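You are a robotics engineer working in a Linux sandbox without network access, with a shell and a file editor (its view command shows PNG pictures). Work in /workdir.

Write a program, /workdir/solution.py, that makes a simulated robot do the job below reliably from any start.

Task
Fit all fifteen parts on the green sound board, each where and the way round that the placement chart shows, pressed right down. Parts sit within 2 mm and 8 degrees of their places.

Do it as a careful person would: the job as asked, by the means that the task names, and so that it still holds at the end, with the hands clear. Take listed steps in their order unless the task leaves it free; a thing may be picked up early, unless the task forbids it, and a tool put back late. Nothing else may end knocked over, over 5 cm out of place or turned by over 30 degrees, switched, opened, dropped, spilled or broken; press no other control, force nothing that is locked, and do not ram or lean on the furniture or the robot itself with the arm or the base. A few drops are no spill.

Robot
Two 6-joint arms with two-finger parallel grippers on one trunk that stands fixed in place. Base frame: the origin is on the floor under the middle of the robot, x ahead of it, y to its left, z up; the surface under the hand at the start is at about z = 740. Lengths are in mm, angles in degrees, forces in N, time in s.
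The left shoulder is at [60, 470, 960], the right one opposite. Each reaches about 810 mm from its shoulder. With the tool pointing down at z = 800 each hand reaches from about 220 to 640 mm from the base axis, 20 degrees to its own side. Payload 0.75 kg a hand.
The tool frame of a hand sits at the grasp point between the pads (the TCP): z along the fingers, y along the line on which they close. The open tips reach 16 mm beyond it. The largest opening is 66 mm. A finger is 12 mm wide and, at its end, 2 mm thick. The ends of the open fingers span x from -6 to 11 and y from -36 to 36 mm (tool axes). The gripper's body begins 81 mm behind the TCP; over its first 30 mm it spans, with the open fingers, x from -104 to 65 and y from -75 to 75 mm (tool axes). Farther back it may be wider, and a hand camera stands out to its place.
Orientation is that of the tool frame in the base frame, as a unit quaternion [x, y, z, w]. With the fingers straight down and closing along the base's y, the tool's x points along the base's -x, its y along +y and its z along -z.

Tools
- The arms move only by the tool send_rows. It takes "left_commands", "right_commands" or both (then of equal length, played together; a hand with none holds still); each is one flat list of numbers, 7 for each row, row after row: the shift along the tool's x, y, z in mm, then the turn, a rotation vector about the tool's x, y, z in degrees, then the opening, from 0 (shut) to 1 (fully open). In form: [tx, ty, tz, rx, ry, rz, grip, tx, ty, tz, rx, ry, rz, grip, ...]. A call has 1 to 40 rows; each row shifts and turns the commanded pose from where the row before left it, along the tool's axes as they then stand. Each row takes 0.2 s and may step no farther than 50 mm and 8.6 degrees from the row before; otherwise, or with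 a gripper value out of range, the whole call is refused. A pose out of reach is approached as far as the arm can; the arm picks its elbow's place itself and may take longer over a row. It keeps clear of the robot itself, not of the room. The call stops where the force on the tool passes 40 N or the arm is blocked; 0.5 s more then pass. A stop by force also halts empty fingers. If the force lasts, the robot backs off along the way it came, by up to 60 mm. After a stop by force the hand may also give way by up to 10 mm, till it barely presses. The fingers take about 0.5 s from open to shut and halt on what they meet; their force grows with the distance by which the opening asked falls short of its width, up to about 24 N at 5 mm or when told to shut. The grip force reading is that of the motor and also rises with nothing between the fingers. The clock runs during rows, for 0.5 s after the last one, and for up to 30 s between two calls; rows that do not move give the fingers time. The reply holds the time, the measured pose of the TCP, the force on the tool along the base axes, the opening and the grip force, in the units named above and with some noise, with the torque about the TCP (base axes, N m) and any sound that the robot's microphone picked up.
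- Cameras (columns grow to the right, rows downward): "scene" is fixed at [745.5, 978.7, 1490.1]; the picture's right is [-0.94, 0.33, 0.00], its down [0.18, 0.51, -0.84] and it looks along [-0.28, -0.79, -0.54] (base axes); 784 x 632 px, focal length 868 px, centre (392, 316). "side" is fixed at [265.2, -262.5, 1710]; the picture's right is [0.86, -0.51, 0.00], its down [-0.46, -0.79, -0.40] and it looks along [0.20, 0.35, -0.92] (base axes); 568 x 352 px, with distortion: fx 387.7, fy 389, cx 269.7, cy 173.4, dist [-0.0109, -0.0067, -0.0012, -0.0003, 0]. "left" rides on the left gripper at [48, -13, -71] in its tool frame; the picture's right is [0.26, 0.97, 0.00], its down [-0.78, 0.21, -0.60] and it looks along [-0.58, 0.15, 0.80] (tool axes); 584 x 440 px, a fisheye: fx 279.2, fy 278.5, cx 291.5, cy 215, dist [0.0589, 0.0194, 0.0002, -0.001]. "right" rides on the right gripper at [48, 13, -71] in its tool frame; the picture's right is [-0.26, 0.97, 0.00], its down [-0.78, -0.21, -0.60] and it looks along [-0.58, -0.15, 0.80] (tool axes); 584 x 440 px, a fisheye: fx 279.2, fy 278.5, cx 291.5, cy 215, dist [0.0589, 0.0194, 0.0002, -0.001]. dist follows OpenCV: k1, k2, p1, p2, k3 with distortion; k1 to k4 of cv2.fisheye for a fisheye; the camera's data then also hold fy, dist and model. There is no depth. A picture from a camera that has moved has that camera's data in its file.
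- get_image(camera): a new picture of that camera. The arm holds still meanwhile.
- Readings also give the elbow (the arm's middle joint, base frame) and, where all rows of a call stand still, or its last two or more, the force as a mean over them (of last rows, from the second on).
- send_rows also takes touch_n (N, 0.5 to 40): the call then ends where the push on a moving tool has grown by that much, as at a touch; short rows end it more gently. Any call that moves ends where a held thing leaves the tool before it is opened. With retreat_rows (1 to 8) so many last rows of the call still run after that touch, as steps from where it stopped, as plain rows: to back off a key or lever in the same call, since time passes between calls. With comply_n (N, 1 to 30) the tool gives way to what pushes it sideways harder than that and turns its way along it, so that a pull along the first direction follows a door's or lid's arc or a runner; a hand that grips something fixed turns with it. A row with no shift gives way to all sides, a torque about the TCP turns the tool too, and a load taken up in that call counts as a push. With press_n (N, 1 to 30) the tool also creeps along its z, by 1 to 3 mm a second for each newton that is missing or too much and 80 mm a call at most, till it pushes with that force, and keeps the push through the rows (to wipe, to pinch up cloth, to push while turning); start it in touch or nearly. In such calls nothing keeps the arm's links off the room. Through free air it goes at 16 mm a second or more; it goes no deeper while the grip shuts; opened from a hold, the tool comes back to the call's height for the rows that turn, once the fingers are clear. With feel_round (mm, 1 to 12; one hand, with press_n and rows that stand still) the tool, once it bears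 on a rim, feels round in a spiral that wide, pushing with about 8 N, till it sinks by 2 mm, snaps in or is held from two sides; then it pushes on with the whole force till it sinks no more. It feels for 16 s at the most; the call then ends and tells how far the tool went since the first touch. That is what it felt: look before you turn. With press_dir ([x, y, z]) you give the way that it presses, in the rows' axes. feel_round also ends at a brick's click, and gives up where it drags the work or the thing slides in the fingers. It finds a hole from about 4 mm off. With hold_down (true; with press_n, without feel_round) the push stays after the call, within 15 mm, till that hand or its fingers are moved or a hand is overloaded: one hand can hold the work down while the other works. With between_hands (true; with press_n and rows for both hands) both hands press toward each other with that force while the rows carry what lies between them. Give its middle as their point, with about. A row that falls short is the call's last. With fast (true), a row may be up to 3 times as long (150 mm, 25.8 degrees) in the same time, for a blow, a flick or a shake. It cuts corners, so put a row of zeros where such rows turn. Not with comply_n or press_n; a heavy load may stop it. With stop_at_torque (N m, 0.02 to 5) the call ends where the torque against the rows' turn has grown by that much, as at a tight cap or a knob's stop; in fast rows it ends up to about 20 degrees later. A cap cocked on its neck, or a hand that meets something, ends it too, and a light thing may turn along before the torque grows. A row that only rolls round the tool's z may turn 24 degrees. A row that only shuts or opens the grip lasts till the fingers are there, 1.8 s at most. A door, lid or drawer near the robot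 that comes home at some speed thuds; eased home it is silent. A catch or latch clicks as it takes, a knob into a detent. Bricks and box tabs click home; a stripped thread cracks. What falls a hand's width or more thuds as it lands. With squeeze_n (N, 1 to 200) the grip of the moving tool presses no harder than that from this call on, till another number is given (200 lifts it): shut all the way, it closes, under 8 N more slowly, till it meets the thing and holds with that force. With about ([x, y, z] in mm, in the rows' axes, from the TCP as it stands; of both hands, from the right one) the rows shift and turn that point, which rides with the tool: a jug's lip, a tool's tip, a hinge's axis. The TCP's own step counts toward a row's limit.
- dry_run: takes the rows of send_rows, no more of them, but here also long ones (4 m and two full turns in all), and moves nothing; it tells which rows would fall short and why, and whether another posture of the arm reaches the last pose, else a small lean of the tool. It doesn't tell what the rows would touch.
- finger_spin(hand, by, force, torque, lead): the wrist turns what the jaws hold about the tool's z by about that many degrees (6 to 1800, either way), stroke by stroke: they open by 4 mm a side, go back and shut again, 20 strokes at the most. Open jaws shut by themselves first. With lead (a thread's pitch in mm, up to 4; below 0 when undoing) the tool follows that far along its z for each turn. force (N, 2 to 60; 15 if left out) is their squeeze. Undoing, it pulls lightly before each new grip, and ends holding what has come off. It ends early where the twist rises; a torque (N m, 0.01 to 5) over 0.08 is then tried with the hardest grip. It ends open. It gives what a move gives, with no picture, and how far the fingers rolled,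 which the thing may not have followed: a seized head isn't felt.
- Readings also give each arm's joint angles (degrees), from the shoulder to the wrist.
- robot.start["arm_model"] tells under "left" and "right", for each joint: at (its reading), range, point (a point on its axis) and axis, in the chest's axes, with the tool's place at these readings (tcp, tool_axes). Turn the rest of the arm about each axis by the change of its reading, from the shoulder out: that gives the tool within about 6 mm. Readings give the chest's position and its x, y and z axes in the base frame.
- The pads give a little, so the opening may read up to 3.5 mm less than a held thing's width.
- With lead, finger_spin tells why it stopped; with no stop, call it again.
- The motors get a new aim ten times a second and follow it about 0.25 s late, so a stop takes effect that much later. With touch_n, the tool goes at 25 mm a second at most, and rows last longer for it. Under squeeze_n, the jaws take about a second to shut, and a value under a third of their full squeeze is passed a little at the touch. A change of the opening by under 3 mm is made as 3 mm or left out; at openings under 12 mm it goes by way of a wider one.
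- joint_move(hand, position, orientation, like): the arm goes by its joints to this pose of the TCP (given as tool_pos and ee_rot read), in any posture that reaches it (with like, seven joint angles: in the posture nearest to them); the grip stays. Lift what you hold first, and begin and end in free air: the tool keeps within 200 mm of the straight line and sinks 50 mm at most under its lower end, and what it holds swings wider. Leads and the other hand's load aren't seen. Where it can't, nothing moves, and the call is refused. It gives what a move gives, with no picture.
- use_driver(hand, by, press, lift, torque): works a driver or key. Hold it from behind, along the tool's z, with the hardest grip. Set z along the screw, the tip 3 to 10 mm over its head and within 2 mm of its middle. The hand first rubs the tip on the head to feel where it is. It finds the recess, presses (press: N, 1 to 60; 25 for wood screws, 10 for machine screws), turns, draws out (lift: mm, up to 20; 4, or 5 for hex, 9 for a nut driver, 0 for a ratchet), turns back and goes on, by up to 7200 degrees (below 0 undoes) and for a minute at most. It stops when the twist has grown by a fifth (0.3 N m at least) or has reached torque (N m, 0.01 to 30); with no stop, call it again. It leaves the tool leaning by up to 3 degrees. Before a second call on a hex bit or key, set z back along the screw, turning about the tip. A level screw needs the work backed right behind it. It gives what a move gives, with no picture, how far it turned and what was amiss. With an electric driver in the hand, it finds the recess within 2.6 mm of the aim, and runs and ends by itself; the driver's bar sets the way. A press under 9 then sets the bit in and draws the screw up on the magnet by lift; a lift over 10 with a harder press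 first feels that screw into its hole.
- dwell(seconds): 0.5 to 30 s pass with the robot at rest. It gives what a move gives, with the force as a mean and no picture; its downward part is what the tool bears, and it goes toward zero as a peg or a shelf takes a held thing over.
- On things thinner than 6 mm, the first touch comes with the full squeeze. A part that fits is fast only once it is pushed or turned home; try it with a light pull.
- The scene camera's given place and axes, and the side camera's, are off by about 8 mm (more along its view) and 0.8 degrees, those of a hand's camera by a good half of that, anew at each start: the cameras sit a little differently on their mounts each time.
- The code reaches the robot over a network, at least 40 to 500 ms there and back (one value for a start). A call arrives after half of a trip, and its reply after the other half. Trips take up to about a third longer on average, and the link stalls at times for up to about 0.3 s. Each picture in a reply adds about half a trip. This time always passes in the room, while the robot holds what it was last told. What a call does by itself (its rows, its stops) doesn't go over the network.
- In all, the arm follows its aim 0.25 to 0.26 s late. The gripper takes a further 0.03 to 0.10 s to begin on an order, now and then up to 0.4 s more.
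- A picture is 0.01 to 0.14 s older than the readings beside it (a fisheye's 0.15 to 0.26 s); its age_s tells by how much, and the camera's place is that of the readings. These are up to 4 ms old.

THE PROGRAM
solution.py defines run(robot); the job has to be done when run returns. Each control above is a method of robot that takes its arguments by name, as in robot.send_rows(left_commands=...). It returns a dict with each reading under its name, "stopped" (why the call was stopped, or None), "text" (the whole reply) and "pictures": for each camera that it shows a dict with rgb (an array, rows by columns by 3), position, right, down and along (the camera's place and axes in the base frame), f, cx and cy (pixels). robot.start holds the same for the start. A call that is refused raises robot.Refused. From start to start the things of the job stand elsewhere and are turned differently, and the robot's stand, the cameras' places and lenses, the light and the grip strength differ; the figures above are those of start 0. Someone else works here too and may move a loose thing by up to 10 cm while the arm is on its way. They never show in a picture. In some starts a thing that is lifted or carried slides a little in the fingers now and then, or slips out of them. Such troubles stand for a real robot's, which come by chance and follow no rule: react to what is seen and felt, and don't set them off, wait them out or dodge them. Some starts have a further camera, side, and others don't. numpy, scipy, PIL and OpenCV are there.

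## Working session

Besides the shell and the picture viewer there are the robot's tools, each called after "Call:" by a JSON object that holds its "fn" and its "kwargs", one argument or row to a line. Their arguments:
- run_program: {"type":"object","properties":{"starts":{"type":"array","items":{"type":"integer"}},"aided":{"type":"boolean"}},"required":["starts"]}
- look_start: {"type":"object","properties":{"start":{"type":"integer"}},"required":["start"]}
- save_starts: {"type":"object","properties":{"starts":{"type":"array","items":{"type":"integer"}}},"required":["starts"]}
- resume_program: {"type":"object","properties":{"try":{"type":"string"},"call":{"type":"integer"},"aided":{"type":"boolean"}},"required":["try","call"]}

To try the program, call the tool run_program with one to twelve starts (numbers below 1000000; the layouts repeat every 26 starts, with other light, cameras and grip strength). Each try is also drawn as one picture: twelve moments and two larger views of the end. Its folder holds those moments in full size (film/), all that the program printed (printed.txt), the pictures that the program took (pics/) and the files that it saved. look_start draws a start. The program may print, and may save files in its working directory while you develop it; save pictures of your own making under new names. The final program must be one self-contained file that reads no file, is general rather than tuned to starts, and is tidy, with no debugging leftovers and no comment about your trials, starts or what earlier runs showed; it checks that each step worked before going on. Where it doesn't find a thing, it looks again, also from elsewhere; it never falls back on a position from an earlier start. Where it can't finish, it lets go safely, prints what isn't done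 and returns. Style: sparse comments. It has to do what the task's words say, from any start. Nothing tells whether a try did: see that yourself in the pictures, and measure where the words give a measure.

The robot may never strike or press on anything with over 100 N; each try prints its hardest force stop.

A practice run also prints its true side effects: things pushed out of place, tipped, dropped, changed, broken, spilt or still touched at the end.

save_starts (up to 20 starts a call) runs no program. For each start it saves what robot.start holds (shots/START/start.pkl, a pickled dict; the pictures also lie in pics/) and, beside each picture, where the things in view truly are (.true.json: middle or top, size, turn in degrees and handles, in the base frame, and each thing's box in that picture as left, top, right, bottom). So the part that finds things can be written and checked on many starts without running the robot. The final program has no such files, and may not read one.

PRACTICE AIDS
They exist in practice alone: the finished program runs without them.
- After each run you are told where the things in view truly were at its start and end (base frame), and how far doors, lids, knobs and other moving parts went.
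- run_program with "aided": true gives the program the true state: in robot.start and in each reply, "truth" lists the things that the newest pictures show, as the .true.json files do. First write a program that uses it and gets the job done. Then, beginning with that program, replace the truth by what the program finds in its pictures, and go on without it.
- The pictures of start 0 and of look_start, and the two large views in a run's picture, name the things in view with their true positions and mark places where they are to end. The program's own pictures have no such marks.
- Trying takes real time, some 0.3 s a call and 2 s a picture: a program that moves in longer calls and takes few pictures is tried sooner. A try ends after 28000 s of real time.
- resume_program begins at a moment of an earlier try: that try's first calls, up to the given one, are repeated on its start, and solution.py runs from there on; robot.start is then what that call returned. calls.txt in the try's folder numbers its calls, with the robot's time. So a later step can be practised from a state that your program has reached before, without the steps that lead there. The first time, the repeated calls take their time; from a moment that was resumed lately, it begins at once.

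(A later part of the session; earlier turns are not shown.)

```bash
cd /workdir; ls -ld --time-style=full-iso runs/01[23]*/pics/000_left.png runs/01[23]*/solution.py runs/01[23]*/calls.txt; cat runs/012*/printed.txt | cut -c1-330
```

```text
-rw-r--r-- 1 agent agent   2070 1970-01-01 00:00:00.000000000 +0000 runs/012_start0/calls.txt
-rw-r--r-- 1 agent agent 366095 1970-01-01 00:00:00.000000000 +0000 runs/012_start0/pics/000_left.png
-rw-r--r-- 1 agent agent  10827 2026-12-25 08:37:30.616653156 +0000 runs/012_start0/solution.py
-rw-r--r-- 1 agent agent   2065 1970-01-01 00:00:00.000000000 +0000 runs/012_start18/calls.txt
-rw-r--r-- 1 agent agent 308928 1970-01-01 00:00:00.000000000 +0000 runs/012_start18/pics/000_left.png
-rw-r--r-- 1 agent agent  10827 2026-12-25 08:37:26.533074406 +0000 runs/012_start18/solution.py
20 0.046131627080213615 [  2.497701   -14.91016246   4.30097628]
tool offset [-15.17487653  -0.55899493   2.91488069] [3.431795   0.49875338 0.04219897]
pre cmd [ 594.8 -238.5  796.2] at [ 593.4 -235.2  792.1] f [ 1.9  1.6 -0.7] w 43.0 ([588.0, -235.0, 762.0], -90.0, 0) []
at cmd [ 597.8 -238.7  770.5] at [ 596.2 -234.8  770.8] f [-2.9 -1.8  2.5] w 43.0 ([588.0, -235.0, 762.0], -90.0, 0) []
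shut cmd [ 597.8 -238.7  770.5] at [ 596.9 -234.7  771.5] f [-4.  -2.2  3.4] w 24.8 ([588.0, -234.0, 762.0], -90.0, 0) []
held cmd [ 597.8 -238.7  820.5] at [ 593.7 -237.4  806.4] f [ 5.5  2.7 -3.7] w 24.8 ([585.0, -237.0, 798.0], -90.0, 1) []
over cmd [571.8 -91.7 820.5] at [569.6 -89.1 821.6] f [-6.7 -6.1  1.6] w 24.8 ([561.0, -87.0, 808.0], -89.0, 1) []
--- offset [1.5, 1, 0] 3
hover cmd [570.7 -89.1 786.9] at [571.7 -89.  786.5] f [4.5 3.4 0.3] w 24.8 ([563.0, -87.0, 771.0], -90.0, 2) []
hover cmd [574.4 -85.6 805.3] at [572.6 -88.5 789.6] f [ 8.1  7.6 -4. ] w 24.8 ([563.0, -87.0, 775.0], -90.0, 1) []
STOP stopped in row 2 (right hand): it sank and bears again, or is held from two sides; the commanded pose is now the measured one
['time_s: 45.0', 'the right tool went since the first touch: [1.0, -2.2, -5.4]', 'stopped in row 2 (right hand): it sank and bears again, or is held from two sides; the commanded pose is now the measured one'] 14.7
felt cmd [578.1 -85.7 780.7] at [578.1 -85.7 780.7] f [3.7 4.5 0. ] w 24.8 ([568.0, -84.0, 768.0], -88.0, 33) []
still cmd [578.1 -85.7 780.7] at [578.2 -85.8 780.7] f [3.4 3.  0.8] w 24.8  []
back cmd [578.1 -85.7 792.7] at [576.2 -87.5 780.6] f [ 7.1  7.3 -5.1] w 24.8  []
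back cmd [578.1 -85.7 804.7] at [575.6 -87.8 791.5] f [ 6.2  6.5 -4.6] w 24.8 ([565.0, -86.0, 779.0], -88.0, 34) []
back cmd [578.1 -85.7 816.7] at [575.6 -87.7 803.9] f [ 7.5  7.1 -5.3] w 24.8 ([565.0, -86.0, 792.0], -88.0, 34) []
--- offset [-1, -1.5, 0] 2
hover cmd [572.  -94.3 780.6] at [571.5 -92.2 783. ] f [0.9 1.1 0.1] w 24.8 ([561.0, -91.0, 770.0], -90.0, 34) []
hover cmd [574.4 -84.5 802.4] at [572.2 -88.4 788.5] f [ 5.6  7.5 -3.8] w 24.8 ([562.0, -87.0, 776.0], -89.0, 34) []
STOP stopped in row 2 (right hand): it sank and bears again, or is held from two sides; the commanded pose is now the measured one
['time_s: 63.1', 'the right tool went since the first touch: [5.9, -0.3, -6.1]', 'stopped in row 2 (right hand): it sank and bears again, or is held from two sides; the commanded pose is now the measured one'] 5.100000000000001
felt cmd [581.9 -85.7 773.9] at [581.9 -85.7 773.9] f [ 3.   3.8 -1. ] w 24.1 ([570.0, -84.0, 764.0], -88.0, 57) []
still cmd [581.9 -85.7 773.9] at [581.8 -85.8 773.8] f [ 3.9  3.2 -0.3] w 24.1  []
back cmd [581.9 -85.7 785.9] at [579.9 -87.4 773.1] f [ 7.5  8.5 -3.7] w 24.1  []
back cmd [581.9 -85.7 797.9] at [579.9 -87.7 783.6] f [ 6.7  5.5 -4.8] w 24.1 ([568.0, -86.0, 775.0], -88.0, 57) []
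back cmd [581.9 -85.7 809.9] at [579.9 -87.4 796. ] f [ 5.5  5.8 -4.2] w 24.1 ([568.0, -86.0, 787.0], -88.0, 57) []
--- offset [0, 0, 0] 4
hover cmd [573.3 -89.1 778.8] at [572.8 -88.9 782.2] f [-7.3 -7.2  1.5] w 24.1 ([560.0, -87.0, 772.0], -91.0, 58) []
hover cmd [578.3 -88.9 799.1] at [573.4 -90.9 782.9] f [ 4.1  3.5 -4.7] w 24.1 ([561.0, -89.0, 774.0], -90.0, 58) []
['time_s: 95.6', 'the right tool went since the first touch: [1.5, -0.6, 0.0]'] 19.299999999999997
felt cmd [578.3 -88.9 799.1] at [580.5 -87.8 774.3] f [-6.4 -5.9  9.3] w 23.8 ([568.0, -86.0, 764.0], -90.0, 57) []
still cmd [578.3 -88.9 799.1] at [580.5 -87.8 774.3] f [-5.6 -4.3  9.9] w 23.8  []
back cmd [578.3 -88.9 811.1] at [578.6 -88.7 774. ] f [7.4 6.6 1.6] w 23.8  []
back cmd [578.3 -88.9 823.1] at [574.5 -91.7 773.8] f [ 6.7  7.4 -2.5] w 23.8 ([562.0, -90.0, 765.0], -90.0, 59) []
back cmd [578.3 -88.9 835.1] at [573.1 -93.1 780.8] f [ 7.5  8.  -4.6] w 23.8 ([561.0, -91.0, 772.0], -90.0, 59) []
--- offset [2, 2, 0] 4
hover cmd [578.8 -85.2 821. ] at [576.1 -88.6 782.9] f [-4.2 -5.4  1.3] w 23.8 ([564.0, -87.0, 774.0], -90.0, 59) []
hover cmd [579.6 -83.9 826.8] at [574.9 -88.1 781.9] f [-2.  -2.6  0.2] w 23.8 ([563.0, -86.0, 773.0], -90.0, 59) []
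['time_s: 127.0', 'the right tool went since the first touch: [1.2, -0.6, -0.1]'] 18.5
felt cmd [579.6 -83.9 826.8] at [579.4 -86.5 773.7] f [-2.4 -0.4 13. ] w 23.8 ([567.0, -85.0, 764.0], -89.0, 57) []
still cmd [579.6 -83.9 826.8] at [579.5 -86.4 773.6] f [-2.  -0.1 13.4] w 23.8  []
back cmd [579.6 -83.9 838.8] at [578.9 -86.8 773.8] f [6.4 5.4 2.6] w 23.8  []
back cmd [579.6 -83.9 850.8] at [574.3 -89.7 773.9] f [ 7.7  7.1 -2.1] w 23.8 ([562.0, -88.0, 764.0], -90.0, 59) []
back cmd [579.6 -83.9 862.8] at [571.7 -91.7 778.6] f [ 4.9  6.4 -4.8] w 23.8 ([559.0, -90.0, 770.0], -90.0, 59) []
12 0.11082580108743925 [-2.8759082   7.61108034 -0.63866057]
tool offset [7.96874064 2.8069064  0.35022192] [ 0.33738479 -0.75194432 -0.1744946 ]
pre cmd [ 571.  -241.6  795.6] at [ 569.5 -240.6  794.3] f [-1.4 -1.4  0.6] w 43.0 ([588.0, -235.0, 762.0], -90.0, 0) []
at cmd [ 573.6 -237.6  771.9] at [ 572.8 -237.8  774.1] f [-3.2 -1.5  2.6] w 43.0 ([588.0, -235.0, 762.0], -90.0, 0) []
shut cmd [ 573.6 -237.6  771.9] at [ 574.4 -237.4  775.1] f [-2.  -1.1  1.6] w 0.0 ([589.0, -235.0, 762.0], -90.0, 0) []
held cmd [ 573.6 -237.6  821.9] at [ 570.3 -239.1  808.7] f [ 1.1  0.4 -4.4] w 0.0 ([589.0, -235.0, 762.0], -90.0, 0) []
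over cmd [547.6 -90.6 821.9] at [545.3 -89.8 824. ] f [-6.4 -7.5  1.7] w 0.0 ([589.0, -235.0, 762.0], -90.0, 0) []
--- offset [1.5, 1, 0] 3
hover cmd [492.1 216.1 867.9] at [525.9  21.4 832.7] f [-5.2 -7.8  0.6] w 0.0 ([589.0, -235.0, 762.0], -90.0, 0) []
hover cmd [378.3 944.5 951.8] at [519.4  28.4 829.7] f [ 2.3  4.5 -0.7] w 0.0 ([589.0, -235.0, 762.0], -90.0, 0) []
['time_s: 42.4', 'right hand out of reach, approached as far as the arm can: row 2 (row 2: joint 2 at its end (1 is at the shoulder); short by 0.0 mm and 0.0 degrees)'] 12.599999999999998
felt cmd [378.3 944.5 951.8] at [517.4  27.1 799.1] f [ 2.8  3.9 -0.6] w 0.0 ([589.0, -235.0, 762.0], -90.0, 0) []
still cmd [378.3 944.5 951.8] at [517.5  27.1 799.2] f [ 2.3  4.1 -0.9] w 0.0  []
back cmd [378.3 944.5 963.8] at [517.   26.1 804.1] f [-0.8 -2.9 -2. ] w 0.0  []
back cmd [378.3 944.5 975.8] at [517.2  26.4 812.9] f [ 0.3 -0.5 -3.5] w 0.0 ([589.0, -235.0, 762.0], -90.0, 0) []
back cmd [378.3 944.5 987.8] at [517.3  26.1 823. ] f [-0.5 -0.7 -3.9] w 0.0 ([589.0, -235.0, 762.0], -90.0, 0) []
--- offset [-1, -1.5, 0] 2
hover cmd [ 242.2 1655.6 1008.4] at [514.1  34.1 836.3] f [-3.4 -4.9 -0.9] w 0.0 ([589.0, -235.0, 762.0], -90.0, 0) []
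hover cmd [ 112.8 2363.7 1035.7] at [508.1  39.8 835.4] f [ 4.2  6.1 -3. ] w 0.0 ([589.0, -235.0, 762.0], -90.0, 0) []
['time_s: 67.8', 'right hand out of reach, approached as far as the arm can: row 2 (row 2: joint 2 at its end (1 is at the shoulder); short by 0.0 mm and 0.0 degrees)'] 12.699999999999996
felt cmd [ 112.8 2363.7 1035.7] at [508.7  42.4 832.2] f [-1.5 -2.9 -0.3] w 0.0 ([589.0, -235.0, 762.0], -90.0, 0) []
still cmd [ 112.8 2363.7 1035.7] at [508.7  42.5 832.2] f [-1.2 -4.1  0.5] w 0.0  []
back cmd [ 112.8 2363.7 1047.7] at [507.4  40.1 830.9] f [-0.3  0.7 -2.8] w 0.0  []
back cmd [ 112.8 2363.7 1059.7] at [505.9  38.3 837.4] f [ 5.9  9.8 -3. ] w 0.0 ([589.0, -235.0, 762.0], -90.0, 0) []
back cmd [ 112.8 2363.7 1071.7] at [505.3  36.9 849.5] f [ 6.6  9.8 -3.7] w 0.0 ([589.0, -235.0, 762.0], -90.0, 0) []
--- offset [0, 0, 0] 4
hover cmd [ -13.6 3064.  1049.9] at [500.8  48.2 871.5] f [-0.7 -0.2  0.6] w 0.0 ([589.0, -235.0, 762.0], -90.0, 0) []
hover cmd [-135.8 3787.2 1115. ] at [495.6  53.  871.8] f [-1.1 -0.9  1.2] w 0.0 ([589.0, -235.0, 762.0], -90.0, 0) []
['time_s: 93.2', 'right hand out of reach, approached as far as the arm can: row 2 (row 2: joint 2 at its end (1 is at the shoulder); short by 0.0 mm and 0.0 degrees)'] 12.700000000000003
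felt cmd [-135.8 3787.2 1115. ] at [495.6  55.5 865.2] f [-0.4  0.6  1.8] w 0.0 ([589.0, -235.0, 762.0], -90.0, 0) []
still cmd [-135.8 3787.2 1115. ] at [495.6  55.5 864.9] f [0.8 1.3 1.4] w 0.0  []
back cmd [-135.8 3787.2 1127. ] at [493.2  50.9 856.7] f [ 6.2 10.1 -2.4] w 0.0  []
back cmd [-135.8 3787.2 1139. ] at [491.2  48.6 867.7] f [ 9.2 13.1 -1.3] w 0.0 ([589.0, -235.0, 762.0], -90.0, 0) []
back cmd [-135.8 3787.2 1151. ] at [488.7  45.4 879.6] f [ 9.1 15.3 -1.3] w 0.0 ([589.0, -235.0, 762.0], -90.0, 0) []
--- offset [2, 2, 0] 4
hover cmd [-243.  4485.3 1131.5] at [482.   58.4 900.3] f [-0.9 -3.9  0.9] w 0.0 ([589.0, -235.0, 762.0], -90.0, 0) []
hover cmd [-354.4 5226.5 1234.4] at [475.2  62.7 902.9] f [-0.4 -2.2  1.9] w 0.0 ([589.0, -235.0, 762.0], -90.0, 0) []
['time_s: 119.2', 'right hand out of reach, approached as far as the arm can: row 2 (row 2: joint 2 at its end (1 is at the shoulder); short by 0.0 mm and 0.0 degrees)'] 12.700000000000003
felt cmd [-354.4 5226.5 1234.4] at [475.4  63.4 894.3] f [ 0.  -0.8  1.5] w 0.0 ([589.0, -235.0, 762.0], -90.0, 0) []
still cmd [-354.4 5226.5 1234.4] at [475.4  63.4 894.2] f [ 0.1 -0.6  1.3] w 0.0  []
back cmd [-354.4 5226.5 1246.4] at [474.6  61.5 893.3] f [ 0.8  1.2 -1.5] w 0.0  []
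back cmd [-354.4 5226.5 1258.4] at [471.1  57.  899.1] f [ 6.8 13.1 -1.4] w 0.0 ([589.0, -235.0, 762.0], -90.0, 0) []
back cmd [-354.4 5226.5 1270.4] at [468.9  53.6 910.6] f [ 9.7 14.6 -1.1] w 0.0 ([589.0, -235.0, 762.0], -90.0, 0) []
```

```bash
cd /workdir; ls; cat base.py cam.py board0.py mot0.py
```

```text
an5.py
an5b.py
ba.pkl
ba.py
base.py
board0.py
cam.py
crops.py
e1.py
e2.py
e3.py
e4.py
e5.py
e6.py
kin0.py
mont.py
mot0.py
pics
runs
sheet.py
shots
show_truth.py
solution.py
start0
t1.py
tab.py
import numpy as np, time, os, pickle
from scipy.spatial.transform import Rotation as Rot
DOWN=np.array([[-1,0,0],[0,1,0],[0,0,-1.]])
def rx(a): return Rot.from_euler('x',a,degrees=True).as_matrix()
def rz(a): return Rot.from_euler('z',a,degrees=True).as_matrix()
def ry(a): return Rot.from_euler('y',a,degrees=True).as_matrix()
def lean(az,tilt,flip=False):
    """tool leaning by tilt toward azimuth az, camera beneath (flip: on top)"""
    R=rz(az)@ry(-tilt)@DOWN
    return R@rz(180) if flip else R
SH={'left':np.array([60,470,960.]),'right':np.array([60,-470,960.])}
SG={'left':-1,'right':1}
def fk(h,q):
    s=SG[h]
    R=rz(s*q[0])@ry(q[1]); e=SH[h]+R@[59.55,0,300]; R=R@ry(q[3]); w=e+R@[0,0,300]
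    R=R@rz(s*q[4])@ry(q[5])@rz(s*q[6])
    return w+R@[0,0,199.7],R
def ik(h,p,R):
    s=SG[h]; w=np.asarray(p)-R[:,2]*199.7-SH[h]
    a=np.degrees(np.arctan2(w[1],w[0])); r=np.hypot(w[0],w[1]); d=np.linalg.norm(w)
    L1=np.hypot(59.55,300); off=np.degrees(np.arctan2(59.55,300))
    c=(d*d-L1*L1-300**2)/(2*L1*300)
    if abs(c)>1: return None
    b=np.arccos(c); q4=np.degrees(b)+off
    q2=np.degrees(np.arctan2(r,w[2])-np.arctan2(300*np.sin(b),L1+300*np.cos(b)))-off
    M=(rz(a)@ry(q2+q4)).T@R
    e=Rot.from_matrix(M).as_euler('ZYZ',degrees=True)
    return np.array([s*a,q2,0,q4,s*e[0],e[1],s*e[2]])
def pose(r,h): return np.array(r[h+'_tool_pos']),Rot.from_quat(r[h+'_ee_rot']).as_matrix()
import numpy as np,cv2,json
from scipy.spatial.transform import Rotation as Rot
class Cam:
    def __init__(s,d,rgb=None):
        s.p=np.array(d['position'],float); R=np.array([d['right'],d['down'],d['along']],float).T
        u,_,v=np.linalg.svd(R); s.R=u@v
        s.fx=d['f'];s.fy=d.get('fy',d['f']);s.cx=d['cx'];s.cy=d['cy'];s.k=np.array(d.get('dist',[0]*5));s.model=d.get('model','pin')
        s.rgb=d.get('rgb',rgb)
    def pc(s,c):
        if s.model=='fisheye':
            r=np.hypot(c[...,0],c[...,1])+1e-12;t=np.arctan2(r,c[...,2]);t2=t*t;k=s.k
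            g=t*(1+t2*(k[0]+t2*(k[1]+t2*(k[2]+t2*k[3]))))/r
            x,y=c[...,0]*g,c[...,1]*g
        else:
            x,y=c[...,0]/c[...,2],c[...,1]/c[...,2];r2=x*x+y*y;k=s.k
            g=1+r2*(k[0]+r2*(k[1]+r2*k[4]))
            x,y=x*g+2*k[2]*x*y+k[3]*(r2+2*x*x),y*g+k[2]*(r2+2*y*y)+2*k[3]*x*y
        return np.stack([s.fx*x+s.cx,s.fy*y+s.cy],-1)
    def proj(s,P): return s.pc((np.asarray(P,float)-s.p)@s.R)
    def rayc(s,uv):
        uv=np.asarray(uv,float);x=(uv[...,0]-s.cx)/s.fx;y=(uv[...,1]-s.cy)/s.fy;r=np.hypot(x,y)+1e-12;k=s.k
        if s.model=='fisheye':
            t=r.copy()
            for _ in range(12):
                t2=t*t;t=r/(1+t2*(k[0]+t2*(k[1]+t2*(k[2]+t2*k[3]))))
            return np.stack([x/r*np.sin(t),y/r*np.sin(t),np.cos(t)],-1)
        d=np.stack([x,y,np.ones_like(x)],-1);return d/np.linalg.norm(d,axis=-1,keepdims=True)
    def ray(s,uv): return s.rayc(uv)@s.R.T
    def onz(s,uv,z):
        d=s.ray(uv);return s.p+d*((z-s.p[2])/d[...,2])[...,None]
def load(f):
    return Cam(json.load(open(f[:-4]+'.json')),cv2.imread(f)[...,::-1].copy())
def ortho(c,x0,x1,y0,y1,z,sc):
    X,Y=np.meshgrid(np.arange(x1,x0,-1/sc),np.arange(y1,y0,-1/sc),indexing='ij')
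    uv=c.proj(np.stack([X,Y,X*0+z],-1)).astype(np.float32)
    return cv2.remap(c.rgb,uv[...,0],uv[...,1],cv2.INTER_CUBIC)
from cam import *
import copy
from scipy.optimize import least_squares
SLOT={'U1':(-71,40,18),'C1':(-37,40,10),'C2':(-3,40,10),'T1':(32,40,14),'U2':(68,40,18),'K1':(-67,-4,12),'L1':(-33,-4,8),'C3':(0,-4,6),'BZ1':(34,-4,10),'C4':(67,-4,6),'J1':(-69,-47,8),'J2':(-34,-47,8),'J3':(2,-47,8),'C5':(35,-42,15),'VR1':(68,-42,10)}
HO=np.array([[x+(0 if k=='J1' else s*p/2),y-(s*p/2 if k=='J1' else 0),0] for k,(x,y,p) in SLOT.items() for s in(-1,1)])
B=np.array([[0,1,0],[-1,0,0],[0,0,1.]]); b0=np.array([522,-20,754.])
def mv(c,x):
    d=copy.copy(c); d.p=c.p+x[:3]; d.R=Rot.from_rotvec(np.radians(x[3:])).as_matrix()@c.R; return d
def cent(c,P,rad=3):
    g=np.arange(-rad-2.1,rad+2.11,.15); U,V=np.meshgrid(g,g)
    gg=np.arange(-2.1,2.11,.15);r=np.hypot(*np.meshgrid(gg,gg)); T=(np.exp(-((r-2.0)/.7)**2)-np.exp(-(r/1.0)**2)).astype(np.float32)
    out=[];ok=[];R=c.rgb[...,0].astype(np.float32)
    for h in P:
        uv=c.proj(np.stack([U+h[0],V+h[1],U*0],-1)).astype(np.float32)
        M=cv2.matchTemplate(cv2.remap(R,uv[...,0],uv[...,1],cv2.INTER_CUBIC),T,cv2.TM_CCOEFF_NORMED); v,u=np.unravel_index(M.argmax(),M.shape)
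        good=M.max()>0.68 and 0<u<M.shape[1]-1 and 0<v<M.shape[0]-1
        d=np.zeros(3)
        if good: d[:2]=(np.array([u+0.5*(M[v,u-1]-M[v,u+1])/(M[v,u-1]-2*M[v,u]+M[v,u+1]),v+0.5*(M[v-1,u]-M[v+1,u])/(M[v-1,u]-2*M[v,u]+M[v+1,u])])-(len(M)-1)/2)*.15
        out.append(c.proj(h+d));ok.append(good)
    return np.array(ok),np.array(out)
def toboard(c):
    c=copy.copy(c); c.p=(c.p-b0)@B; c.R=B.T@c.R; return c
def locate(c):
    """c in board frame (rough) -> refined"""
    g=np.arange(-2.1,2.11,.5);r=np.hypot(*np.meshgrid(g,g)); T=(np.exp(-((r-2.0)/.7)**2)-np.exp(-(r/1.0)**2)).astype(np.float32)
    best=(0,c)
    for dz in (-6,0,6,12):
        c1=mv(c,np.array([0,0,dz,0,0,0.]))
        X,Y=np.meshgrid(np.arange(-110,110.1,.5),np.arange(-85,85.1,.5))
        uv=c1.proj(np.stack([X,Y,X*0],-1)).astype(np.float32)
        M=cv2.matchTemplate(cv2.remap(c.rgb[...,0].astype(np.float32),uv[...,0],uv[...,1],cv2.INTER_LINEAR),T,cv2.TM_CCOEFF_NORMED)
        pk=(M==cv2.dilate(M,np.ones((7,7))))&(M>0.65); v,u=np.nonzero(pk); G=np.c_[X[v+4,u+4],Y[v+4,u+4],u*0]
        if len(G)<4: continue
        D=c1.proj(G); cand=(G[:,None]-HO[None]).reshape(-1,3); cand=cand[np.linalg.norm(cand,axis=1)<25]
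        if not len(cand): continue
        sc=[np.exp(-(np.linalg.norm(G[:,None]-HO[None]-t,axis=2).min(0)/2.5)**2).sum() for t in cand]
        t=cand[np.argmax(sc)]; x=np.r_[-t,0,0,0]
        for th in (3,3,2.5,2,1.5,1):
            G2=mv(c1,x).onz(D,0); d=np.linalg.norm(HO[:,None]-G2[None],axis=2); j=d.argmin(1); ok=d.min(1)<th
            if ok.sum()<5: break
            x=least_squares(lambda x:np.r_[(mv(c1,x).proj(HO[ok])-D[j[ok]]).ravel(),x[:3]/30,x[3:]/10],x,loss='soft_l1').x
        if ok.sum()>best[0]: best=(ok.sum(),mv(c1,x))
    c=best[1]
    if best[0]<6: return None,0,0
    for it in range(2):
        ok,D=cent(c,HO,1)
        if ok.sum()<5: return None,0,0
        s=least_squares(lambda x:(mv(c,x).proj(HO[ok])-D[ok]).ravel(),np.zeros(6),loss='cauchy',f_scale=.3); c=mv(c,s.x)
    return c,ok.sum(),np.sqrt((s.fun**2).mean())
def orthob(c,x0,x1,y0,y1,z,sc):
    X,Y=np.meshgrid(np.arange(x0,x1,1/sc),np.arange(y1,y0,-1/sc))
    uv=c.proj(np.stack([X,Y,X*0+z],-1)).astype(np.float32)
    return cv2.remap(c.rgb,uv[...,0],uv[...,1],cv2.INTER_CUBIC)
class Arm:
    def __init__(s,robot,h):
        s.robot=robot;s.h=h;s.take(robot.start);s.cp,s.cR=s.p.copy(),s.R.copy();s.g=1.0
    def take(s,r):
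        h=s.h;s.r=r;s.p,s.R=pose(r,h);s.q=np.array(r[h+'_joint angles']);s.w=r[h+'_width'];s.f=np.array(r[h+'_contact_force'])
    def play(s,poses,grip=None,**kw):
        if grip is not None:s.g=grip
        rows=[];p,R=s.cp,s.cR
        ps=[];a,A=p,R
        for b,Bm in poses: ps+=s.line(b,Bm,48,a,A);a,A=b,Bm
        for p1,R1 in ps:
            d=R.T@(p1-p);w=np.degrees(Rot.from_matrix(R.T@R1).as_rotvec())
            rows.append([*d,*w,s.g]);p,R=p1,R1
        for i in range(0,len(rows),40):
            r=s.robot.send_rows(**{s.h+'_commands':[float(v) for row in rows[i:i+40] for v in row]},**kw);s.take(r)
            if r['stopped']:
                print('STOP',r['stopped']);s.cp,s.cR=s.p.copy(),s.R.copy();return r
        s.cp,s.cR=p,R
        return r
    def line(s,p1,R1=None,step=35,p0=None,R0=None):
        p0=s.cp if p0 is None else p0;R0=s.cR if R0 is None else R0
        R1=R0 if R1 is None else R1;p1=np.array(p1,float)
        w=Rot.from_matrix(R0.T@R1).as_rotvec()
        n=int(max(np.linalg.norm(p1-p0)/step,np.degrees(np.linalg.norm(w))/8,0))+1
        return [(p0+(p1-p0)*k/n,R0@Rot.from_rotvec(w*k/n).as_matrix()) for k in range(1,n+1)]
    def go(s,p,R=None,step=35,**kw): return s.play(s.line(p,R,step),**kw)
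    def jgo(s,p,R):
        q0=ik(s.h,s.cp,s.cR);q1=ik(s.h,p,R);n=int(abs(q1-q0).max()/5)+2
        P=[fk(s.h,q0+(q1-q0)*k/n) for k in range(1,n+1)]
        out=[];a,A=s.cp,s.cR
        for b,Bm in P: out+=s.line(b,Bm,45,a,A);a,A=b,Bm
        return s.play(out)
    def err(s,p,R): return p-s.p,Rot.from_matrix(R@s.R.T).as_rotvec()
    def settle(s,p,R,n=3,tol=0.7):
        for i in range(n):
            d,w=s.err(p,R)
            if np.linalg.norm(d)<tol and np.linalg.norm(w)<0.01:break
            s.go(s.cp+d,Rot.from_rotvec(w).as_matrix()@s.cR)
    def grip(s,g,**kw): return s.play([(s.cp,s.cR)],grip=g,**kw)
    def look(s):
        r=s.robot.get_image(camera=s.h);s.truth=r.get('truth');return Cam(r['pictures'][s.h])
```

```bash
cd /workdir; cat e6.py; cat show_truth.py mont.py; ls runs; ls shots/0 shots/0/pics; nproc; free -g
```

```text
def run(robot):
    A=Arm(robot,'right')
    name='voice module'
    def T():
        t=[t for t in (A.truth or []) if t['name']==name]
        return t[0] if t else None
    def st(tag,look=False):
        if look: A.look()
        t=T() if look else None
        print(tag,'cmd',A.cp.round(1),'at',A.p,'f',A.f,'w',A.w,(t['centre'],t['yaw'],t['tilt']) if t else '',[l for l in A.r['text'].split('\n') if 'sound' in l or 'click' in l or 'hear' in l])
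    R=lean(0,35)
    A.jgo([520,-88,850],R); A.grip(.65)
    A.go([540,-88,815]);A.settle(np.array([540,-88,815]),R)
    c0=toboard(A.look());c1,n,e=locate(c0);print(n,e,c1.p-c0.p)
    Rc=B@c1.R@c0.R.T@B.T; tp=b0+B@c1.p+Rc@(A.p-(b0+B@c0.p)); off=tp-A.p; print('tool offset',off,np.degrees(Rot.from_matrix(Rc).as_rotvec()))
    off=off+[5,1,-2]
    R2=Rc.T@R
    c=np.array([588,-235,763.]); goal=c-R@[2.5,0,9]-off
    A.go(goal+[0,0,45],R2);A.go(goal+[0,0,25]);A.settle(goal+[0,0,25],R2);st('pre',1)
    A.go(A.cp+[0,0,-25],step=8);A.settle(goal,R2,2);st('at',1)
    A.grip(0);st('shut',1)
    A.go(A.cp+[0,0,50],step=6);st('held',1)
    slot=np.array([562,-88,764.])
    def hover(tg):
        for k in range(2):
            t=T(); d=tg+[0,0,11]-t['centre']
            if k and np.abs(d).max()<0.6 and abs(t['yaw']+90)<1.5:break
            Rg=rz(-90-t['yaw'])@A.R;g=A.p+d
            A.go(A.cp+d,rz(-90-t['yaw'])@A.cR);A.settle(g,Rg,4,0.5);st('hover',1)
    A.go(A.cp+[-26,147,0]);st('over',1)
    for o,fr in (([1.5,1,0],3),([-1,-1.5,0],2),([0,0,0],4),([2,2,0],4)):
        print('--- offset',o,fr)
        hover(slot+o);p0=A.cp.copy();t0=A.r['time_s']
        d=[float(v) for v in A.cR.T@[0,0,-1]]
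        r=A.play([(A.cp,A.cR)]*2,press_n=10,feel_round=fr,press_dir=d)
        print([l for l in r['text'].split('\n') if not l.startswith(('left','right_','chest','right j'))],r['time_s']-t0)
        st('felt',1)
        r=A.play([(A.cp,A.cR)]*2);st('still')
        A.go(A.cp+[0,0,12],step=6);st('back');A.go(A.cp+[0,0,12],step=6);st('back',1)
        A.go(A.cp+[0,0,12],step=6);st('back',1)
import json,sys,glob
for s in sys.argv[1:]:
    th={}
    extra=set()
    for f in sorted(glob.glob(f'shots/{s}/pics/*.true.json')):
        d=json.load(open(f))
        extra|=set(d.keys())
        for t in d['things']:
            k=(t['name'],tuple(t.get('centre',t.get('top',[]))))
            t=dict(t); t.pop('box',None)
            th[k]=t
    print('== start',s,extra)
    for k in sorted(th):
        t=th[k]
        print('  ',t['name'].ljust(20),{a:b for a,b in t.items() if a!='name'})
import cv2,sys,numpy as np
# mont.py out cols scale files...
out,cols,sc=sys.argv[1],int(sys.argv[2]),float(sys.argv[3])
ims=[]
for f in sys.argv[4:]:
    crop=None
    if '@' in f: f,c=f.split('@'); crop=list(map(int,c.split(',')))
    im=cv2.imread(f)
    if crop: im=im[crop[1]:crop[3],crop[0]:crop[2]]
    im=cv2.resize(im,None,fx=sc,fy=sc,interpolation=cv2.INTER_CUBIC if sc>1 else cv2.INTER_AREA)
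    cv2.putText(im,f.split('/')[-1][:-4],(4,14),0,0.45,(0,255,255),1); ims.append(im)
h=max(i.shape[0] for i in ims);w=max(i.shape[1] for i in ims)
ims=[np.pad(i,((0,h-i.shape[0]),(0,w-i.shape[1]),(0,0))) for i in ims]
while len(ims)%cols: ims.append(ims[0]*0)
cv2.imwrite(out,np.vstack([np.hstack(ims[i:i+cols]) for i in range(0,len(ims),cols)]))
002_start1
004_start0
005_start0
006_start0
007_start0
008_start0
009_start0
010_start0
011_start0
012_start0
012_start18
shots/0:
pics
start.pkl

shots/0/pics:
000_left.json
000_left.png
000_left.true.json
000_right.json
000_right.png
000_right.true.json
000_scene.json
000_scene.png
000_scene.true.json
000_side.json
000_side.png
000_side.true.json
2
               total        used        free      shared  buff/cache   available
Mem:               3           0           3           0           0           3
Swap:              0           0           0
```

```bash
cd /workdir; python show_truth.py 0 1; python mont.py /tmp/m.png 2 1 shots/0/pics/000_scene.png shots/0/pics/000_side.png shots/0/pics/000_left.png shots/0/pics/000_right.png; ls runs/006_start0/pics | head -60
```

```text
== start 0 {'things', 'time_s'}
   amplifier module     {'centre': [340.0, -32.0, 747.0], 'size': [24.0, 14.0, 35.0], 'yaw': -64.0, 'tilt': 105, 'foot_top_z': [736.0, 758.0]}
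   audio transformer    {'centre': [397.0, -166.0, 749.0], 'size': [22.0, 18.0, 27.0], 'yaw': 146.0, 'tilt': 90, 'foot_top_z': [740.0, 758.0]}
   buzzer               {'centre': [490.0, 264.0, 749.0], 'size': [17.0, 17.0, 19.0], 'yaw': -2.0, 'tilt': 0, 'foot_top_z': [740.0, 759.0]}
   choke coil           {'centre': [400.0, -265.0, 747.0], 'size': [15.0, 15.0, 24.0], 'yaw': 159.0, 'tilt': 90, 'foot_top_z': [740.0, 755.0]}
   film capacitor       {'centre': [650.0, -228.0, 744.0], 'size': [19.0, 9.0, 23.0], 'yaw': 150.0, 'tilt': 90, 'foot_top_z': [740.0, 749.0]}
   large capacitor      {'centre': [377.0, 263.0, 749.0], 'size': [18.0, 18.0, 37.0], 'yaw': 170.0, 'tilt': 90, 'foot_top_z': [740.0, 758.0]}
   large capacitor      {'centre': [410.0, -49.0, 749.0], 'size': [18.0, 18.0, 37.0], 'yaw': -45.0, 'tilt': 90, 'foot_top_z': [739.0, 759.0]}
   minus key            {'centre': [456.0, 400.0, 755.0], 'size': [22.0, 17.0, 20.0], 'yaw': -109.0, 'tilt': 0, 'foot_top_z': [745.0, 765.0]}
   power jack           {'centre': [636.0, -32.0, 745.0], 'size': [11.0, 16.0, 20.0], 'yaw': 77.0, 'tilt': 90, 'foot_top_z': [740.0, 751.0]}
   relay                {'centre': [332.0, -81.0, 748.0], 'size': [19.0, 16.0, 23.0], 'yaw': 80.0, 'tilt': 90, 'foot_top_z': [740.0, 755.0]}
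   small capacitor      {'centre': [588.0, -306.0, 746.0], 'size': [13.0, 13.0, 28.0], 'yaw': 51.0, 'tilt': 90, 'foot_top_z': [740.0, 753.0]}
   small capacitor      {'centre': [606.0, 288.0, 746.0], 'size': [13.0, 13.0, 28.0], 'yaw': 165.0, 'tilt': 90, 'foot_top_z': [740.0, 753.0]}
   terminal block       {'centre': [473.0, 27.0, 758.0], 'size': [16.0, 12.0, 23.0], 'yaw': -168.0, 'tilt': 0, 'foot_top_z': [747.0, 770.0]}
   terminal block       {'centre': [557.0, 265.0, 746.0], 'size': [16.0, 12.0, 23.0], 'yaw': 180.0, 'tilt': 90, 'foot_top_z': [740.0, 752.0]}
   voice module         {'centre': [588.0, -235.0, 762.0], 'size': [26.0, 7.0, 34.0], 'yaw': -90.0, 'tilt': 0, 'foot_top_z': [745.0, 779.0]}
   volume control       {'centre': [622.0, 41.0, 747.0], 'size': [15.0, 14.0, 29.0], 'yaw': -57.0, 'tilt': 94, 'foot_top_z': [739.0, 755.0]}
== start 1 {'things', 'time_s'}
   amplifier module     {'centre': [336.0, -107.0, 747.0], 'size': [24.0, 14.0, 35.0], 'yaw': 11.0, 'tilt': 105, 'foot_top_z': [736.0, 758.0]}
   audio transformer    {'centre': [346.0, -175.0, 749.0], 'size': [22.0, 18.0, 27.0], 'yaw': 59.0, 'tilt': 90, 'foot_top_z': [740.0, 758.0]}
   buzzer               {'centre': [405.0, 100.0, 749.0], 'size': [17.0, 17.0, 19.0], 'yaw': -157.0, 'tilt': 0, 'foot_top_z': [740.0, 759.0]}
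   choke coil           {'centre': [322.0, -244.0, 747.0], 'size': [15.0, 15.0, 24.0], 'yaw': 76.0, 'tilt': 90, 'foot_top_z': [740.0, 755.0]}
   film capacitor       {'centre': [398.0, -294.0, 744.0], 'size': [19.0, 9.0, 23.0], 'yaw': 22.0, 'tilt': 90, 'foot_top_z': [740.0, 749.0]}
   large capacitor      {'centre': [400.0, -39.0, 749.0], 'size': [18.0, 18.0, 37.0], 'yaw': 176.0, 'tilt': 90, 'foot_top_z': [740.0, 758.0]}
   large capacitor      {'centre': [419.0, -213.0, 749.0], 'size': [18.0, 18.0, 37.0], 'yaw': 101.0, 'tilt': 90, 'foot_top_z': [740.0, 758.0]}
   power jack           {'centre': [371.0, -358.0, 745.0], 'size': [11.0, 16.0, 20.0], 'yaw': 89.0, 'tilt': 90, 'foot_top_z': [740.0, 751.0]}
   relay                {'centre': [351.0, 124.0, 748.0], 'size': [19.0, 16.0, 23.0], 'yaw': 19.0, 'tilt': 90, 'foot_top_z': [740.0, 755.0]}
   small capacitor      {'centre': [351.0, -300.0, 746.0], 'size': [13.0, 13.0, 28.0], 'yaw': 139.0, 'tilt': 90, 'foot_top_z': [740.0, 753.0]}
   small capacitor      {'centre': [431.0, -131.0, 746.0], 'size': [13.0, 13.0, 28.0], 'yaw': -122.0, 'tilt': 90, 'foot_top_z': [740.0, 753.0]}
   terminal block       {'centre': [497.0, 183.0, 746.0], 'size': [16.0, 12.0, 23.0], 'yaw': 41.0, 'tilt': 90, 'foot_top_z': [740.0, 752.0]}
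   terminal block       {'centre': [636.0, -168.0, 746.0], 'size': [16.0, 12.0, 23.0], 'yaw': -58.0, 'tilt': 90, 'foot_top_z': [740.0, 752.0]}
   voice module         {'centre': [588.0, -335.0, 762.0], 'size': [26.0, 7.0, 34.0], 'yaw': -90.0, 'tilt': 0, 'foot_top_z': [745.0, 779.0]}
   volume control       {'centre': [615.0, -26.0, 747.0], 'size': [15.0, 14.0, 29.0], 'yaw': 21.0, 'tilt': 94, 'foot_top_z': [739.0, 755.0]}
   white parts tray     {'centre': [522.0, -310.0, 746.0], 'size': [100.0, 180.0, 12.0], 'yaw': -90.0, 'tilt': 0, 'foot_top_z': [740.0, 752.0]}
000_left.json
000_left.png
000_right.json
000_right.png
000_scene.json
000_scene.png
000_side.json
000_side.png
009_left.json
009_left.png
012_left.json
012_left.png
016_left.json
016_left.png
017_scene.json
017_scene.png
023_right.json
023_right.png
026_right.json
026_right.png
030_right.json
030_right.png
033_right.json
033_right.png
037_right.json
037_right.png
040_right.json
040_right.png
044_right.json
044_right.png
049_right.json
049_right.png
054_right.json
054_right.png
057_right.json
057_right.png
061_right.json
061_right.png
064_right.json
064_right.png
068_right.json
068_right.png
071_right.json
071_right.png
075_right.json
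075_right.png
078_right.json
078_right.png
082_right.json
082_right.png
086_right.json
086_right.png
089_right.json
089_right.png
093_right.json
093_right.png
096_right.json
096_right.png
100_right.json
100_right.png
```

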